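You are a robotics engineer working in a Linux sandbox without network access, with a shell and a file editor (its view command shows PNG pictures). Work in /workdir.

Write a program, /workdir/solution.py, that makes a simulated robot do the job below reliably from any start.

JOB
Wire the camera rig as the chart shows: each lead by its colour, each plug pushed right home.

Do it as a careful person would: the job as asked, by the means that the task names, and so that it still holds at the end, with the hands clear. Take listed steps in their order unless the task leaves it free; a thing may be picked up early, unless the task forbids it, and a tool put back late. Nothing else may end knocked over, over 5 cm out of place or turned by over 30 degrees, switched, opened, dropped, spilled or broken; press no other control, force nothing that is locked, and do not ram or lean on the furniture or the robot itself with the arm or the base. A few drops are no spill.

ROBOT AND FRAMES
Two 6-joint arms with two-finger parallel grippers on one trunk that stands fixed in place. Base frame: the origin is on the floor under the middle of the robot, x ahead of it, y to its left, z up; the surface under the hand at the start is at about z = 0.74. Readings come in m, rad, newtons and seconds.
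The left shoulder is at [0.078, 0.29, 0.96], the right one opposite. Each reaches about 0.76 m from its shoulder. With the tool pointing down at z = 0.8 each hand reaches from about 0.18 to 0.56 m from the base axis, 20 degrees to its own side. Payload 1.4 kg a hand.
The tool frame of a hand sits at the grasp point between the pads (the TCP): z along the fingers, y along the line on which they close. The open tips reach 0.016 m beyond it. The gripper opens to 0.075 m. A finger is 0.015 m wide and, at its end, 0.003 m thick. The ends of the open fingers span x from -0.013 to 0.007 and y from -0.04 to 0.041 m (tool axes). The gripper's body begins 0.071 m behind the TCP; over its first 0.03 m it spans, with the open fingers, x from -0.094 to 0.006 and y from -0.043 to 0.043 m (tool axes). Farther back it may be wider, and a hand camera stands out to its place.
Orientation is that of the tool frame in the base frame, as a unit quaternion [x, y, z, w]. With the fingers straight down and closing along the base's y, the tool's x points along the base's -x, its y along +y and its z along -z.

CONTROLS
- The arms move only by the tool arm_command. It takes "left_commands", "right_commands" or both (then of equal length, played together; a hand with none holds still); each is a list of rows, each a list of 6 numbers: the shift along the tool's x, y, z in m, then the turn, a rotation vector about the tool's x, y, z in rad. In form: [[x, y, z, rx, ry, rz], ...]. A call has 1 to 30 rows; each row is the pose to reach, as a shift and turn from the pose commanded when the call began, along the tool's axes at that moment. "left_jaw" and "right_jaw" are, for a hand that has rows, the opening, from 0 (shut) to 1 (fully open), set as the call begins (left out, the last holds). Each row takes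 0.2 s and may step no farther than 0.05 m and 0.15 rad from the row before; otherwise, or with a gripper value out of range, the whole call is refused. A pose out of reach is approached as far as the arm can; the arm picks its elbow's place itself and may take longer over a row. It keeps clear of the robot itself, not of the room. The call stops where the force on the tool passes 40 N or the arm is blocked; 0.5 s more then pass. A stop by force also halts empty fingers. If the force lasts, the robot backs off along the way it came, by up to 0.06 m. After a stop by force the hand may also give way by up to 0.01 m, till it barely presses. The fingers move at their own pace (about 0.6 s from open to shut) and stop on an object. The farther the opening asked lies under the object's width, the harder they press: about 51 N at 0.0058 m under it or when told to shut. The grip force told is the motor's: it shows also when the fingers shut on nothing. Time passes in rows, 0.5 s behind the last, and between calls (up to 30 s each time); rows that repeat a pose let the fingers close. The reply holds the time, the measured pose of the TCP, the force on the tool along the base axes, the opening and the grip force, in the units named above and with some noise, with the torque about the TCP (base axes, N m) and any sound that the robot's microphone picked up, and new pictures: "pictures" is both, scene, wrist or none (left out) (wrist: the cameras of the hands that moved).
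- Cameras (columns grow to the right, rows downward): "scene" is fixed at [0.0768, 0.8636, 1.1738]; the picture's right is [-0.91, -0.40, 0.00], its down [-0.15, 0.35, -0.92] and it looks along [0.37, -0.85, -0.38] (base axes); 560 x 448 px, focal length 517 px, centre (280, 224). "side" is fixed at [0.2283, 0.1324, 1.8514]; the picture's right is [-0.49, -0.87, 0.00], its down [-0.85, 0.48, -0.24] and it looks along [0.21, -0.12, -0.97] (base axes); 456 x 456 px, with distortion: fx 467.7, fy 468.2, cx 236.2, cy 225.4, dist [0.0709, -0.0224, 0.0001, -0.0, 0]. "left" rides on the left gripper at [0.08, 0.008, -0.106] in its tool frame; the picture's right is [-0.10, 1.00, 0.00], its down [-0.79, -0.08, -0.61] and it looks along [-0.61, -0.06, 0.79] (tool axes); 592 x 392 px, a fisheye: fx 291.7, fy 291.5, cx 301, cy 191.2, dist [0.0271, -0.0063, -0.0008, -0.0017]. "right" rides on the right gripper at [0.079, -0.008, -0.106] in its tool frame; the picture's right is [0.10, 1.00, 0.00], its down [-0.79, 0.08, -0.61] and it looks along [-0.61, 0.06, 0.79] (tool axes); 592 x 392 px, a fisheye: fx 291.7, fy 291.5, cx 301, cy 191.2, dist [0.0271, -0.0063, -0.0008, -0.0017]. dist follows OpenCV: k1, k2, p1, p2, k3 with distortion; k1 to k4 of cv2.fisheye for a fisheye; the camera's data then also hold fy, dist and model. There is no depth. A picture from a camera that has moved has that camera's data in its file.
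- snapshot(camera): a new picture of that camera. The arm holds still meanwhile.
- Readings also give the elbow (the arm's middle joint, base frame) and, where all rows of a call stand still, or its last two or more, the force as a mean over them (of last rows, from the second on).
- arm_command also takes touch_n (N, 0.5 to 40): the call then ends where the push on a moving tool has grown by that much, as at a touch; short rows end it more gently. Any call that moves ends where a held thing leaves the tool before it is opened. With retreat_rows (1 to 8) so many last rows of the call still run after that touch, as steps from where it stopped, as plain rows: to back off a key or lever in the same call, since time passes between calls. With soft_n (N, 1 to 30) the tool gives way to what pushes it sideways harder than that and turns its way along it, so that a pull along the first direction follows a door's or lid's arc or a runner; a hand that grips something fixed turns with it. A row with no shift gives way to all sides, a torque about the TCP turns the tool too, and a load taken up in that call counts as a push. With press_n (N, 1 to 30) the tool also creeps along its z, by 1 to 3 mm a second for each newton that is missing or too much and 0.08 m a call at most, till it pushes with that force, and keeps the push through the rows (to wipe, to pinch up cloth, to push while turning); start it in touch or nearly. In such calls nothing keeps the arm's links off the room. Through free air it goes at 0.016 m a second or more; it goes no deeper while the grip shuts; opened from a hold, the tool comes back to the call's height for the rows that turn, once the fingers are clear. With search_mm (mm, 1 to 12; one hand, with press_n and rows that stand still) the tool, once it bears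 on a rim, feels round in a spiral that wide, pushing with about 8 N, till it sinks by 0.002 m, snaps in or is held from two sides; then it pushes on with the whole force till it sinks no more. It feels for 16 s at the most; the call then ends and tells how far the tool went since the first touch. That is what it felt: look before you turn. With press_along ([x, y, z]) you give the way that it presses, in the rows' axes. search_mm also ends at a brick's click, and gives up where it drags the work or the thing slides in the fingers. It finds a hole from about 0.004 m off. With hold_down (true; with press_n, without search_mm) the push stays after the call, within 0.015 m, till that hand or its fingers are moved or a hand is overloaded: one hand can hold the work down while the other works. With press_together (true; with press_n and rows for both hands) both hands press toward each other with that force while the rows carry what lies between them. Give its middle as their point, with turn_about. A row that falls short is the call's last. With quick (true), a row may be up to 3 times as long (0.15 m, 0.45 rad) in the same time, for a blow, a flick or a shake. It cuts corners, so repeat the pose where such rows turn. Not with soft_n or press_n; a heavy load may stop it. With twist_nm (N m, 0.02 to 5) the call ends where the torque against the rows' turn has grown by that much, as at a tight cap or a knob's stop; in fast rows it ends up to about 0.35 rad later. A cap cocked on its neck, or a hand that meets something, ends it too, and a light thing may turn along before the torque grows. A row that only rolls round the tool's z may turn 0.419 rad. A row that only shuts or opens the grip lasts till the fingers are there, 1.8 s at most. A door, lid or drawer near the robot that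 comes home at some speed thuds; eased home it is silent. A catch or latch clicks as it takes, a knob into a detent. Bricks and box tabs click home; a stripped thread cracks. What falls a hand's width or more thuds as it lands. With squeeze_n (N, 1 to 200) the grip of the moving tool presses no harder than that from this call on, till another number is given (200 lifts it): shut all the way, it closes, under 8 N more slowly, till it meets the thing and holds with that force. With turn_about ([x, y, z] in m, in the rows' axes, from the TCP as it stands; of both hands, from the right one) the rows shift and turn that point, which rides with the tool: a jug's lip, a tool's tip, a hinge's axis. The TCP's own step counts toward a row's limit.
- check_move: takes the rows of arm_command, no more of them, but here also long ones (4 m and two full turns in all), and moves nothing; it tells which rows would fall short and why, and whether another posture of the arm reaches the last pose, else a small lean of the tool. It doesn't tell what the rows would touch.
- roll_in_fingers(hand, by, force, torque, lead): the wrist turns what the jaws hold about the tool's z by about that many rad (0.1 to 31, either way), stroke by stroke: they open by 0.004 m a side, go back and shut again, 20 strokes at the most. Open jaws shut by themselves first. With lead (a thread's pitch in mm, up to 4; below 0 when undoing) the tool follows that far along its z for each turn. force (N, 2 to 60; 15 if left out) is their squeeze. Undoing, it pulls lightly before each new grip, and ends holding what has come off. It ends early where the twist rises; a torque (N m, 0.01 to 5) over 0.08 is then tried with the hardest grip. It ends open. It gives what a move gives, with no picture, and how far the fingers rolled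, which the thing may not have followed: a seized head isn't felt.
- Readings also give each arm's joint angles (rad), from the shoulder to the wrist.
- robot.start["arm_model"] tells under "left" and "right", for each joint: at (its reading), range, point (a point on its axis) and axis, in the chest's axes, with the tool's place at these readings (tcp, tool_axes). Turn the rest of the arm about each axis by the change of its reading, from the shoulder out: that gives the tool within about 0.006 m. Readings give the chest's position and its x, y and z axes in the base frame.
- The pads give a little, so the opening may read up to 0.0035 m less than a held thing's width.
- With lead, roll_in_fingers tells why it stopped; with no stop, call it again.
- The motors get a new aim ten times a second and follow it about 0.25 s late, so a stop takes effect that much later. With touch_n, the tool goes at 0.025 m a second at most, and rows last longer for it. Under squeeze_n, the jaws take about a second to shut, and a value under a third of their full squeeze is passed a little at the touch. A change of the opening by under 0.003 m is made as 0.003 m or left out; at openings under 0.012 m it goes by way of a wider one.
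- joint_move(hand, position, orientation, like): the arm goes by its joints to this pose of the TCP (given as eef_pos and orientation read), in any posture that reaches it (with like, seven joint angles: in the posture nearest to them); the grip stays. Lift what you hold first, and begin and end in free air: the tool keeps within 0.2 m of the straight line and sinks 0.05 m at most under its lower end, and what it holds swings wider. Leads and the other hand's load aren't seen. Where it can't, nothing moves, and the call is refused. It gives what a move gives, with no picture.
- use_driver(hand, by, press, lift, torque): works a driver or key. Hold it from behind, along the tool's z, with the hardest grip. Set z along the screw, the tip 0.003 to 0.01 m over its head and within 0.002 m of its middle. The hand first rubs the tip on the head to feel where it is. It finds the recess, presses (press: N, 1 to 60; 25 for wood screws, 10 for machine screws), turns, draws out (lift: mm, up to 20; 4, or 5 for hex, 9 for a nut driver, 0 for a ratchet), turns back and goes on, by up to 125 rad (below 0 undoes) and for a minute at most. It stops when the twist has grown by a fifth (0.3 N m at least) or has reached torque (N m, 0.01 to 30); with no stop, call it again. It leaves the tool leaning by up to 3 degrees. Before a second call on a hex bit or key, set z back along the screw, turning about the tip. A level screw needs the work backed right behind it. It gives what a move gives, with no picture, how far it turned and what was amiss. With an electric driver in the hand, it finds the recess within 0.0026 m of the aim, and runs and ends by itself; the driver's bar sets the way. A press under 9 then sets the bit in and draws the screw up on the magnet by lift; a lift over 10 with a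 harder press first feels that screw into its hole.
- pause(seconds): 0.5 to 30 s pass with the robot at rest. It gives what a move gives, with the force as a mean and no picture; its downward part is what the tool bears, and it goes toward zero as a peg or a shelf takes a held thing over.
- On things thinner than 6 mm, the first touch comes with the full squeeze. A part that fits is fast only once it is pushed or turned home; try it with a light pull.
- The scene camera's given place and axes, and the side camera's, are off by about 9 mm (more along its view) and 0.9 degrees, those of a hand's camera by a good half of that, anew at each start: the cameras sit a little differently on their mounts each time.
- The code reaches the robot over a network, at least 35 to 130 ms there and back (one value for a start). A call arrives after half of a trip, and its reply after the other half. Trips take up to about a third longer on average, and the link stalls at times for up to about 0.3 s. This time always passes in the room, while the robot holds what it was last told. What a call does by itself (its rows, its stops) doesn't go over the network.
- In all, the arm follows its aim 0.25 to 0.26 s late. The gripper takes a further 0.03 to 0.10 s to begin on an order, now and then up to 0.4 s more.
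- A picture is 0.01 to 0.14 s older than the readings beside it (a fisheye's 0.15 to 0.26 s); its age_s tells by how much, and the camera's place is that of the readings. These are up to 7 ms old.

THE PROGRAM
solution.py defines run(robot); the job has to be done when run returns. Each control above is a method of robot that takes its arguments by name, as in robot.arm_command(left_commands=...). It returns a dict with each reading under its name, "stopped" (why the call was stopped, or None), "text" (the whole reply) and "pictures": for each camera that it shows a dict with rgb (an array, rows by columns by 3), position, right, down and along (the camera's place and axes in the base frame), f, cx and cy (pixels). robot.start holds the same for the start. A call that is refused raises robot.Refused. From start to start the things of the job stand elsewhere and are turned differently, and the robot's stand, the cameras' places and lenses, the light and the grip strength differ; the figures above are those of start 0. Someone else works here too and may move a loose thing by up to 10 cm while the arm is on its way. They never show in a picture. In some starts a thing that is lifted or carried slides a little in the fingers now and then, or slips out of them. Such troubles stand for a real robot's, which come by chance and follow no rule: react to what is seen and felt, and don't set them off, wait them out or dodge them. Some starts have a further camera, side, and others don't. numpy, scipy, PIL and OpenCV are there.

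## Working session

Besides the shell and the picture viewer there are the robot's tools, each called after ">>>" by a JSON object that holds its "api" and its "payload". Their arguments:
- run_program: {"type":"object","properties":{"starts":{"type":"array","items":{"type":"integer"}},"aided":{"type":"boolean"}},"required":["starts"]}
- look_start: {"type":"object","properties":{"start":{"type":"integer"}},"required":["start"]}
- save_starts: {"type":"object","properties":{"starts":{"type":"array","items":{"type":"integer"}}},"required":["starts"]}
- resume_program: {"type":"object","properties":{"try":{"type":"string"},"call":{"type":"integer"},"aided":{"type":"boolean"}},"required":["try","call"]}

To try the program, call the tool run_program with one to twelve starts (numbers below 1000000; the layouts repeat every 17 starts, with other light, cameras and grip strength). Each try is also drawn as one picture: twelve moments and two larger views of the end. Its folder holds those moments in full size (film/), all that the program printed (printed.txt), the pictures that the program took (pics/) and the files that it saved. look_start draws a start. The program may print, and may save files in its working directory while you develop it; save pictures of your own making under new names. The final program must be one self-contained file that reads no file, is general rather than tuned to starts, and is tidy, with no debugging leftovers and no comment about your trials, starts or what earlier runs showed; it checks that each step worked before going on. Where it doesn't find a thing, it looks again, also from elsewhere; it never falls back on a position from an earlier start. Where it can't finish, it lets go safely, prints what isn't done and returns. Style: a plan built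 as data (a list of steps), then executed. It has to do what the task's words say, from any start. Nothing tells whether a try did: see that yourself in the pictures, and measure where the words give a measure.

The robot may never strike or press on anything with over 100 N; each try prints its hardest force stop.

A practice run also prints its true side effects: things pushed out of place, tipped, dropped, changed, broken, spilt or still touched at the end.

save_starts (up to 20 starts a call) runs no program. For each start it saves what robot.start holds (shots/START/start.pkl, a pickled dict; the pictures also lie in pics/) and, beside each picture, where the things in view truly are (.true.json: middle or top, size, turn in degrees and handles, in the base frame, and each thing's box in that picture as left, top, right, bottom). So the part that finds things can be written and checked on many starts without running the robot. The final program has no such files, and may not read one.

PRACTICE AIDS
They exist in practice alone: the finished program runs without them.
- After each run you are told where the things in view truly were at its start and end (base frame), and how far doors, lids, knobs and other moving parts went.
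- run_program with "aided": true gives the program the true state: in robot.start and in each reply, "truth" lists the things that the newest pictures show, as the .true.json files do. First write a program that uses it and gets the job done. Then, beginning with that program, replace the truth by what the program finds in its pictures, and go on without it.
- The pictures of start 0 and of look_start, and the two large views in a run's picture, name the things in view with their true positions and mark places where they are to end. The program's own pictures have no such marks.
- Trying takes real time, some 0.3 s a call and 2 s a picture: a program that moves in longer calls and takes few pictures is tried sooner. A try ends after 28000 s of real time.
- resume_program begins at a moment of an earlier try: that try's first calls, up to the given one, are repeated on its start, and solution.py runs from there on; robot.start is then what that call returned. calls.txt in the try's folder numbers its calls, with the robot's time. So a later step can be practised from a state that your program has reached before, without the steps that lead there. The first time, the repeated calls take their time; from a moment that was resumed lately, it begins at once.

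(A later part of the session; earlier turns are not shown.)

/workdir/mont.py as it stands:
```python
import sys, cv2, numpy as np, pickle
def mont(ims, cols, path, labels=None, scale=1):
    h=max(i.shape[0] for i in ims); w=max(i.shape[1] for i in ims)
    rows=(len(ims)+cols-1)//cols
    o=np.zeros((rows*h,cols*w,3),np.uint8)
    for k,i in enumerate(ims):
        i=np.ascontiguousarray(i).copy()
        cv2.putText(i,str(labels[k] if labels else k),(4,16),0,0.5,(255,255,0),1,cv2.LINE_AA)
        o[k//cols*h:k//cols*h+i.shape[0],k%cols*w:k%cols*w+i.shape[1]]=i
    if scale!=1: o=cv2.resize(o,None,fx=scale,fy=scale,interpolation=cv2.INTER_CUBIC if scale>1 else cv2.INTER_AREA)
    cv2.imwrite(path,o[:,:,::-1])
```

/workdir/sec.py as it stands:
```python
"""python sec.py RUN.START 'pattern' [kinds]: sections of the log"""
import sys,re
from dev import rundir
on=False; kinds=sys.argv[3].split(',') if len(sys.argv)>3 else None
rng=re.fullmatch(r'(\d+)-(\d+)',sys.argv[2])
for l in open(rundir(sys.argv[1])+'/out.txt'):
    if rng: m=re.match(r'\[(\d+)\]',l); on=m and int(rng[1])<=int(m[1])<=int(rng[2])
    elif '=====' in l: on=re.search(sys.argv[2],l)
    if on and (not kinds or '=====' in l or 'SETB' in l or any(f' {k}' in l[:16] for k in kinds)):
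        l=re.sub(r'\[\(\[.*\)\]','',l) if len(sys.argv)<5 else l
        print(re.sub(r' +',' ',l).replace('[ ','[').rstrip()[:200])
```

```bash
cd /workdir && cat raw.py ed.py build.py summ.py an6.py && python sec.py 25.11 0-30 note | cut -c1-260 | head -20
```

```text
"""python raw.py RUN.START:call,call ... [-s scale] [-c cols] [-k crop]: raw pictures"""
import sys
from dev import *
from mont import mont
a=sys.argv[1:]; opt={'-s':'1','-c':'3','-k':'None'}
for k in opt:
    if k in a: i=a.index(k); opt[k]=a[i+1]; del a[i:i+2]
ims=[];lab=[];crop=eval(opt['-k']); sc=float(opt['-s'])
for x in a:
    run,calls=x.split(':'); st,log=load(run)
    for c in map(int,calls.split(',')):
        while not log[c-1][2]['pictures']: c+=1
        for p in unpack(log[c-1][2])['pictures'].values():
            im=np.rot90(p['rgb'],2); im=np.clip(im*(110/max(np.median(im),30)),0,255).astype(np.uint8)
            if crop: im=im[crop[1]:crop[3],crop[0]:crop[2]]
            ims.append(cv2.resize(im,None,fx=sc,fy=sc,interpolation=cv2.INTER_CUBIC)); lab.append(f'{run} {c}')
mont(ims,int(opt['-c']),'v/a.png',lab)
def sub(s,a,b):
    assert s.count(a)==1,(s.count(a),a); return s.replace(a,b)
def between(s,a,b,new):
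    assert s.count(a)==1,(s.count(a),a)
    i=s.index(a); j=s.index(b,i); return s[:i]+new+s[j:]
"""python build.py [dev [RUN N] | final] -> solution.py"""
import sys
def source(dev):
    job=open('/workdir/job.py').read().split('\n')[1:]
    lines=open('/workdir/lib.py').read().rstrip('\n').split('\n')+['']+job
    if dev: return '\n'.join(lines)
    return '\n'.join(l for l in lines if not l.endswith('#dev'))
if __name__=='__main__':
    if sys.argv[1]=='final': out=source(False)
    else:
        old=f",'{sys.argv[2]}',{int(sys.argv[3])}" if len(sys.argv)>2 else ''
        out=source(True)+f"\nimport sys; sys.path.insert(0,'/workdir')\nfrom dev import D,pp,dd,harness\n_run=run\ndef run(robot): harness(_run,robot{old})\n"
    open('/workdir/solution.py','w').write(out)
"""python summ.py RUN: one line a start"""
import sys,re,glob,collections
for d in sorted(glob.glob(f'runs/{int(sys.argv[1]):03d}_*'),key=lambda d:int(d.split('start')[1])):
    L=open(d+'/out.txt').read().split('\n'); o=[]
    for l in L:
        m=re.match(r'\[(\d+)\] (===== search \w+|===== press home \S+|===== \w+|tow \w+|SETBACK .*)',l)
        if m:
            t=m[2]
            o.append(f'{m[1]}:'+t[6:8] if re.fullmatch(r'===== \w+',t) else '>'+t[4:6] if t[:3]=='tow' else '?'+t[13:15] if 'search' in t else f'PRESS({t[17:]})' if 'press' in t[:12] else '!'+t.split()[1]+'('+' '.join(t.split()[-2:])+')')
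        if re.match(r'\[\d+\] (topple|parting)',l): o.append(l.split()[1][:4].upper())
        if 'pop' in l and '!!' in l: o.append('POP')
    print(d.split('start')[1],' '.join(o))
"""all tows: python an6.py RUN..."""
import sys,re,glob
import numpy as np
for run in sys.argv[1:]:
  for d in sorted(glob.glob(f'runs/{int(run):03d}_*'),key=lambda d:int(d.split('start')[1])):
    L=open(d+'/out.txt').read().split('\n'); out=[]; cur=None; last={}
    for l in L:
        m=re.match(r'\[(\d+)\] ===== (\w+) (.*?) \[',l)
        if m: cur=m[2]
        if ' note ' in l[:14]:
            P={}
            for c,x,y,a in re.findall(r'(\w\w)E?\((-?\d+),(-?\d+),(-?\d+)',l): P.setdefault(c,[]).append((int(x),int(y),int(a)))
            for c in P:
                if len(P[c])==2: last[c]=P[c]
        m=re.match(r'\[(\d+)\] tow (\w+) \w+ \[([^]]*)\] \[([^]]*)\]',l)
        if m: t=(int(m[1]),m[2],np.array(m[3].split(),float),float(m[4].split()[0]))
        m=re.match(r'\[(\d+)\] put down \[([^]]*)\]',l)
        if m and cur and t and t[1]!=cur:
            q=np.array(m[2].split(),float); c=t[1][:2]
            mate=max(last.get(c,[(0,0,0)]),key=lambda p:np.hypot(p[0]-t[2][0],p[1]-t[2][1]))
            out.append(f"{c}({t[2][0]:.0f},{t[2][1]:.0f},{t[2][5]:.0f})>({q[0]:.0f},{q[1]:.0f}) m({mate[0]},{mate[1]}){'X'*int((mate[1]>t[2][1])!=(mate[1]>q[1]))}")
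            t=None
    print(d.split('start')[1],' | '.join(out))
[7] note 31 [-0.7 0.4 -0.4 0.4 -0.3 0.2] bl(-44,-243,0 s1.24 c0.00 v0.00 t0) pu(-50,-119,-26 s1.21 c0.00 v0.00 t22) pu(-72,-164,-27 s1.24 c0.00 v0.00 t22) ye(-69,-28,-8 s1.35 c0.08 v0.00 t22) gr(-52,1
[8] note 24 [-0.6 -1.0 0.2 -0.4 -0.1 0.3] pu(-50,-119,-27 s1.22 c0.00 v0.00 t22) ye(-69,-27,-8 s1.30 c0.11 v0.00 t22) ye(-62,22,-8 s1.32 c0.07 v0.00 t22) gr(-52,113,15 s1.30 c0.00 v0.00 t22) re(-74,21
[9] note 17 [0.1 -0.3 0.3 -0.5 -0.2 0.2] ye(-62,22,-9 s1.27 c0.11 v0.00 t22) gr(-65,161,16 s1.28 c0.00 v0.00 t22) gr(-52,113,15 s1.29 c0.00 v0.00 t22) re(-74,217,-21 s1.34 c0.12 v0.00 t22) wh(-81,322,
[10] note 14 [0.2 -0.3 0.5 -0.4 -0.0 0.1] gr(-66,162,16 s1.22 c0.00 v0.00 t22) gr(-52,115,15 s1.23 c0.00 v0.00 t8) re(-56,265,-19 s1.20 c0.18 v0.00 t13) re(-74,218,-21 s1.25 c0.16 v0.00 t22) wh(-87,32
[17] note 36 [-1.6 -0.2 0.3 -0.3 -0.3 -0.3] or(-164,-331,-28 s1.29 c0.19 v0.00 t11) bl(-43,-294,0 s1.26 c0.00 v0.00 t0) bl(-44,-243,1 s1.30 c0.00 v0.00 t0) pu(-50,-119,-26 s1.24 c0.00 v0.00 t22) pu(-7
[18] note 31 [-0.6 0.1 0.4 0.5 -0.1 -0.2] or(-193,-376,-32 s1.21 c0.13 v0.30 t4) or(-164,-332,-28 s1.26 c0.14 v0.02 t8) bl(-43,-293,1 s1.37 c0.00 v0.00 t22) bl(-44,-243,2 s1.37 c0.00 v0.00 t22) pu(-50
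[19] note 23 [0.1 1.2 0.6 0.6 -0.3 -0.2] or(-164,-333,-28 s1.33 c0.01 v0.00 t9) or(-194,-377,-32 s1.28 c0.08 v0.00 t2) pu(-50,-119,-24 s1.15 c0.00 v0.00 t22) pu(-73,-165,-26 s1.16 c0.00 v0.00 t22) ye(
[20] note 15 [0.2 0.2 0.8 0.5 -0.2 -0.1] or(-164,-333,-28 s1.32 c0.00 v0.00 t16) or(-194,-378,-31 s1.28 c0.00 v0.00 t6) bl(-43,-294,2 s1.34 c0.00 v0.00 t0) bl(-44,-243,3 s1.31 c0.00 v0.00 t0) pu(-73,-
[20] ===== orange LAMP/POWER [-194.0 -378.2 -35.3 0.0 0.0 -31.2] try 1
[21] note 27 [0.0 0.0 -1.2 -0.2 0.0 0.2] bl(-43,-243,3 s1.30 c0.00 v0.00 t10) bl(-43,-293,2 s1.35 c0.00 v0.00 t8) pu(-73,-165,-25 s1.19 c0.00 v0.00 t12) pu(-50,-120,-25 s1.15 c0.00 v0.00 t11)
[29] note 15 [-0.2 -0.6 0.2 0.0 -0.0 0.1] bl(-63,-247,6 s1.09 c0.32 v0.00 t17) bl(-96,-264,27 s1.08 c0.00 v0.00 t8)
[30] note 24 [0.4 0.5 -0.5 0.1 -0.3 -0.1] or(-183,-342,-37 s1.30 c0.01 v0.02 t6) or(-193,-377,-32 s1.23 c0.05 v0.00 t2) bl(-62,-247,6 s1.06 c0.35 v0.00 t22) bl(-124,-279,-152 s0.97 c0.02 v0.00 t5) pu(
[30] ===== orange LAMP/POWER [-193.3 -377.0 -35.4 0.0 0.0 -31.5] try 1
```

```bash
cd /workdir && python raw.py 25.11:9,10 25.5:8,9 -c 2 -s 1.3
```

```text
(no output)
```

View /workdir/v/a.png

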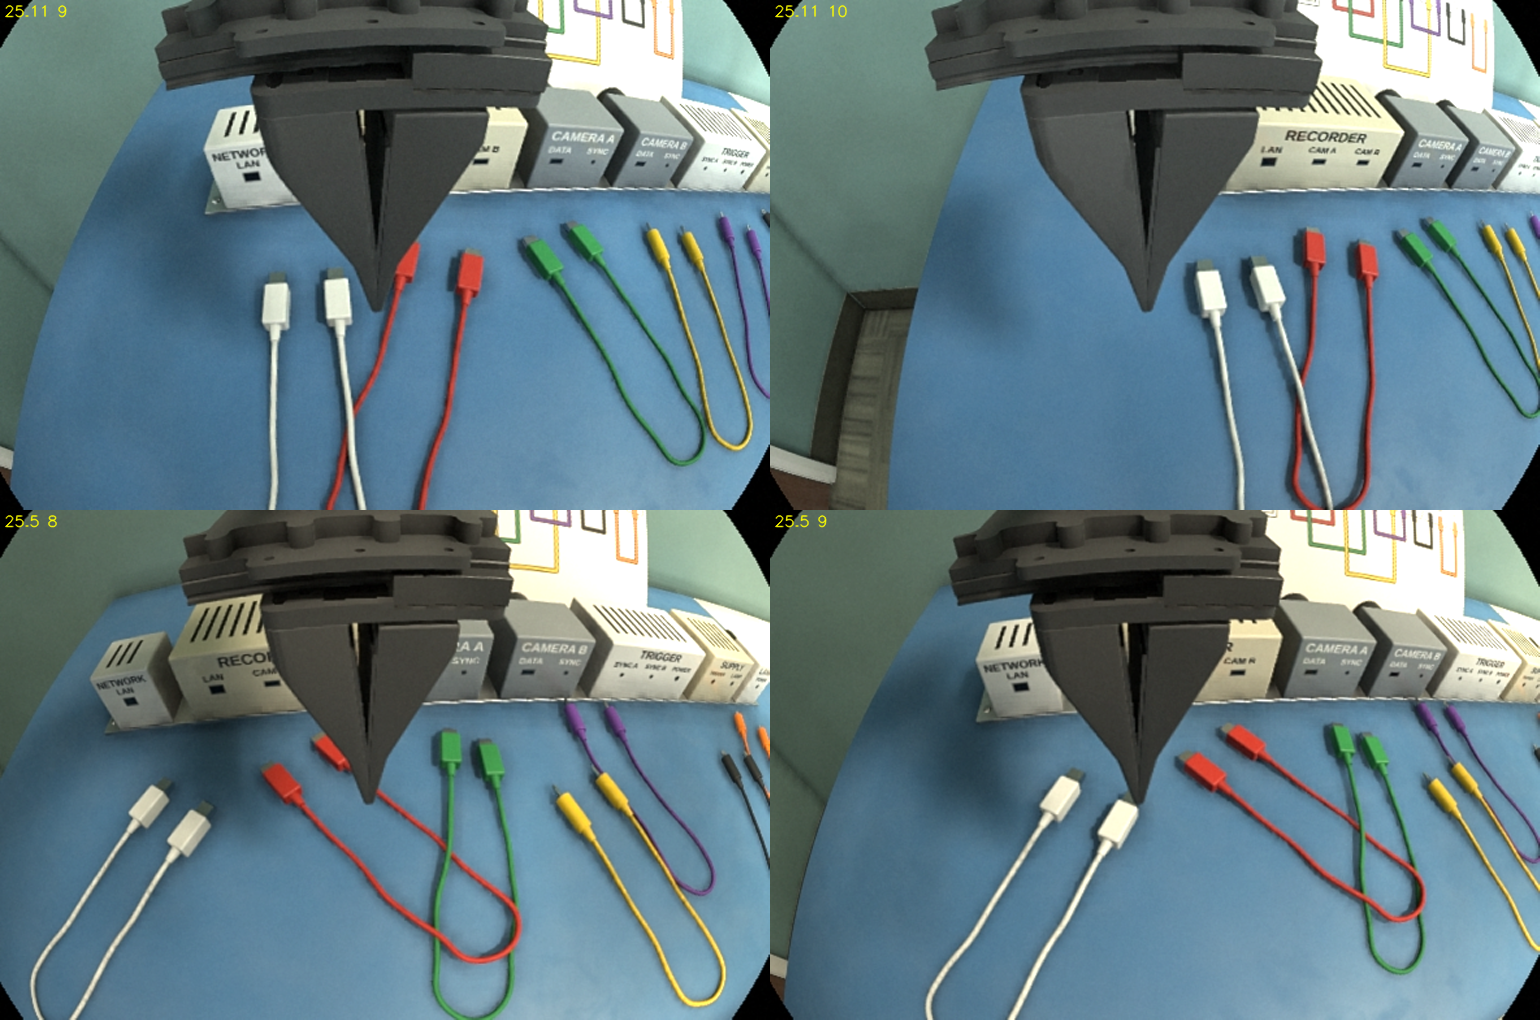

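```bash
cd /workdir && python summ.py 25 | tail -1; grep -E "===== (red|white|green)|tow (red|white)|put down" runs/025_start11/out.txt | tail -22 | cut -c1-150; grep -E " note " runs/025_start11/out.txt | grep -E "wh\(" | sed -E 's/note [0-9]+ \[[^]]*\]//; s/(bl|pu|ye|or|gr)E?\([^)]*\)//g' | cut -c1-200 | sed -n 3,22p
```

```text
11 20:or >bl 30:or >or 40:or 53:or >or 63:or 76:bl >pu 86:bl 99:bl PART 115:pu >ye 125:pu 138:pu 154:ye >gr 165:ye 182:ye 195:gr >re 205:gr 218:gr 231:re ?wh 246:re 259:wh 273:wh >wh PART !pick(plug alone) 280:wh >wh PART 291:wh >wh PART !pick(plug alone) 299:wh >wh PART !pick(plug alone) 308:wh !approach(it was) ?wh 313:wh >wh PART PART PART PART POP !pick(plug alone) ?re ?re 382:wh !approach(it was) 387:re >wh PART 398:re 413:wh >wh PART !pick(plug alone) 422:wh >wh PART 433:wh >wh PART 443:wh >wh PART 453:wh >wh PART
[308] ===== white RECORDER/LAN [-33.2 256.7 -34.8   0.0   0.0  11.1] try 5
[313] ===== white RECORDER/LAN [-25.9 244.6 -33.3   0.0   0.0   3.7] try 6
[314] tow white left [-30.0 244.5 -34.8   0.0   0.0   6.7] [-24.0   0.0   0.0   0.0   0.0   0.0] 24 False 0.0
[382] ===== white RECORDER/LAN [ -54.6  204.2  -34.8   -0.0   -0.0 -164.8] try 7
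[387] ===== red RECORDER/CAM A [  2.2 238.6 -35.8   0.0   0.0  32.2] try 2
[389] tow white left [-17.8 211.7 -34.8   0.0   0.0   5.3] [-80.9   1.9  -4.0   0.0   0.0  -9.0] 24 False 0.07
[392] put down [-116.0  315.7  -34.8    0.0    0.0   51.6]
[398] ===== red RECORDER/CAM A [-69.8 300.1 -33.3   0.0   0.0  28.1] try 3
[413] ===== white RECORDER/LAN [-32.2 277.7 -34.8   0.0   0.0  28.6] try 8
[414] tow white left [-32.6 277.4 -34.8   0.0   0.0  26.4] [-69.0   0.9  -4.0   0.0   0.0  -6.0] 24 False 0.07
[422] ===== white RECORDER/LAN [-32.6 277.4 -34.8   0.0   0.0  26.4] try 9
[423] tow white left [-32.1 269.8 -34.9   0.0   0.0  21.8] [-81.0  -0.3  -3.9   0.0   0.0   0.0] 24 False 0.07
[427] put down [-74.0 313.8 -34.8   0.0   0.0  43.6]
[433] ===== white RECORDER/LAN [-42.6 294.2 -34.8   0.0   0.0  40.2] try 10
[434] tow white left [-42.9 293.7 -34.7   0.0   0.0  38.4] [-24.0   0.0   0.0   0.0   0.0   0.0] 35 False 0.0
[437] put down [-56.0 321.7 -34.8   0.0   0.0  48.7]
[443] ===== white RECORDER/LAN [-39.5 284.6 -34.8   0.0   0.0  30.2] try 11
[444] tow white left [-39.1 284.7 -34.9   0.0   0.0  30.2] [-43.0   0.0   0.0   0.0   0.0   0.0] 24 False 0.19
[447] put down [-74.0 316.7 -34.8   0.0   0.0  47.0]
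[453] ===== white RECORDER/LAN [-49.8 272.2 -34.9   0.0   0.0  21.2] try 12
[454] tow white left [-51.8 271.2 -34.9   0.0   0.0  20.8] [-75.0  -0.9  -3.9   0.0   0.0   0.0] 24 False 0.13
[458] put down [-92.0 311.2 -34.8   0.0   0.0  41.0]
[9]     re(-74,217,-21 s1.34 c0.12 v0.00 t22) wh(-81,322,1 s1.25 c0.00 v0.00 t18) wh(-87,365,-0 s1.34 c0.00 v0.00 t17)
[10]    re(-56,265,-19 s1.20 c0.18 v0.00 t13) re(-74,218,-21 s1.25 c0.16 v0.00 t22) wh(-87,323,1 s1.20 c0.00 v0.00 t21) whE(-81,364,-2 s1.09 c0.10 v0.00 t20)
[154]      re(-74,217,-20 s1.34 c0.00 v0.00 t22) re(-56,264,-18 s1.31 c0.00 v0.00 t15) wh(-87,321,1 s1.31 c0.00 v0.00 t22)
[156]    re(-74,217,-20 s1.39 c0.00 v0.00 t13) re(-56,264,-18 s1.38 c0.00 v0.00 t15) wh(-86,364,1 s1.32 c0.05 v0.00 t2) wh(-87,321,1 s1.41 c0.00 v0.00 t8)
[164]    re(-73,217,-20 s1.37 c0.00 v0.00 t18) re(-56,264,-18 s1.38 c0.00 v0.00 t15) wh(-86,364,2 s1.26 c0.00 v0.00 t11) wh(-86,321,2 s1.37 c0.00 v0.00 t14)
[165]     re(-74,217,-20 s1.36 c0.00 v0.00 t22) re(-56,264,-18 s1.35 c0.01 v0.00 t15) wh(-87,321,1 s1.36 c0.00 v0.00 t18) wh(-86,364,1 s1.37 c0.00 v0.00 t11)
[182]    re(-74,217,-20 s1.36 c0.02 v0.00 t22) re(-56,264,-18 s1.36 c0.05 v0.00 t15) wh(-87,321,2 s1.34 c0.00 v0.00 t21) wh(-87,364,1 s1.36 c0.00 v0.00 t14)
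[195]  re(-74,217,-20 s1.37 c0.15 v0.00 t21) re(-56,264,-18 s1.36 c0.12 v0.00 t15) wh(-87,321,2 s1.38 c0.00 v0.00 t17) wh(-87,364,0 s1.41 c0.00 v0.00 t18)
[204]  re(-56,265,-19 s1.34 c0.06 v0.00 t11) re(-90,245,-11 s1.39 c0.03 v0.00 t7) wh(-87,322,2 s1.40 c0.00 v0.00 t4) wh(-87,365,0 s1.38 c0.00 v0.00 t3)
[205]  re(-57,264,-19 s1.35 c0.59 v0.00 t15) re(-90,244,-9 s1.37 c0.11 v0.00 t18) wh(-87,321,2 s1.41 c0.00 v0.00 t17) wh(-87,364,1 s1.40 c0.00 v0.00 t19)
[206]    re(-56,264,-18 s1.35 c0.41 v0.00 t15) re(-89,243,-9 s1.36 c0.00 v0.00 t15) wh(-86,364,2 s1.27 c0.00 v0.00 t11) wh(-87,320,2 s1.37 c0.00 v0.00 t14)
[218]  re(-57,264,-19 s1.39 c0.57 v0.00 t15) re(-90,245,-10 s1.39 c0.09 v0.00 t18) wh(-87,321,2 s1.41 c0.00 v0.00 t18) wh(-87,365,0 s1.43 c0.00 v0.00 t19)
[219]   re(-56,264,-18 s1.36 c0.51 v0.00 t15) re(-90,243,-9 s1.41 c0.03 v0.00 t10) wh(-87,320,2 s1.40 c0.00 v0.00 t14) wh(-87,363,2 s1.34 c0.00 v0.00 t13)
[231]  re(-90,245,-11 s1.37 c0.07 v0.00 t18) wh(-87,365,-0 s1.43 c0.00 v0.00 t16) wh(-85,322,2 s1.24 c0.00 v0.00 t17)
[232]  re(-57,265,-19 s1.33 c0.06 v0.00 t11) re(-90,245,-10 s1.39 c0.05 v0.00 t6) wh(-87,322,2 s1.36 c0.00 v0.00 t4) wh(-87,365,0 s1.42 c0.00 v0.00 t3)
[245]  wh(-87,365,1 s1.39 c0.00 v0.00 t16)
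[246]  re(-51,268,-15 s1.27 c0.12 v0.00 t4) wh(-81,366,2 s1.24 c0.00 v0.00 t19) wh(-93,308,26 s1.26 c0.19 v0.00 t19)
[247]  re(-51,268,-14 s1.33 c0.06 v0.00 t6) wh(-93,308,26 s1.32 c0.30 v0.00 t1)
[258]  wh(-35,267,23 s1.04 c0.39 v0.00 t3)
[259]  wh(-87,369,23 s1.30 c0.00 v0.00 t22)
```

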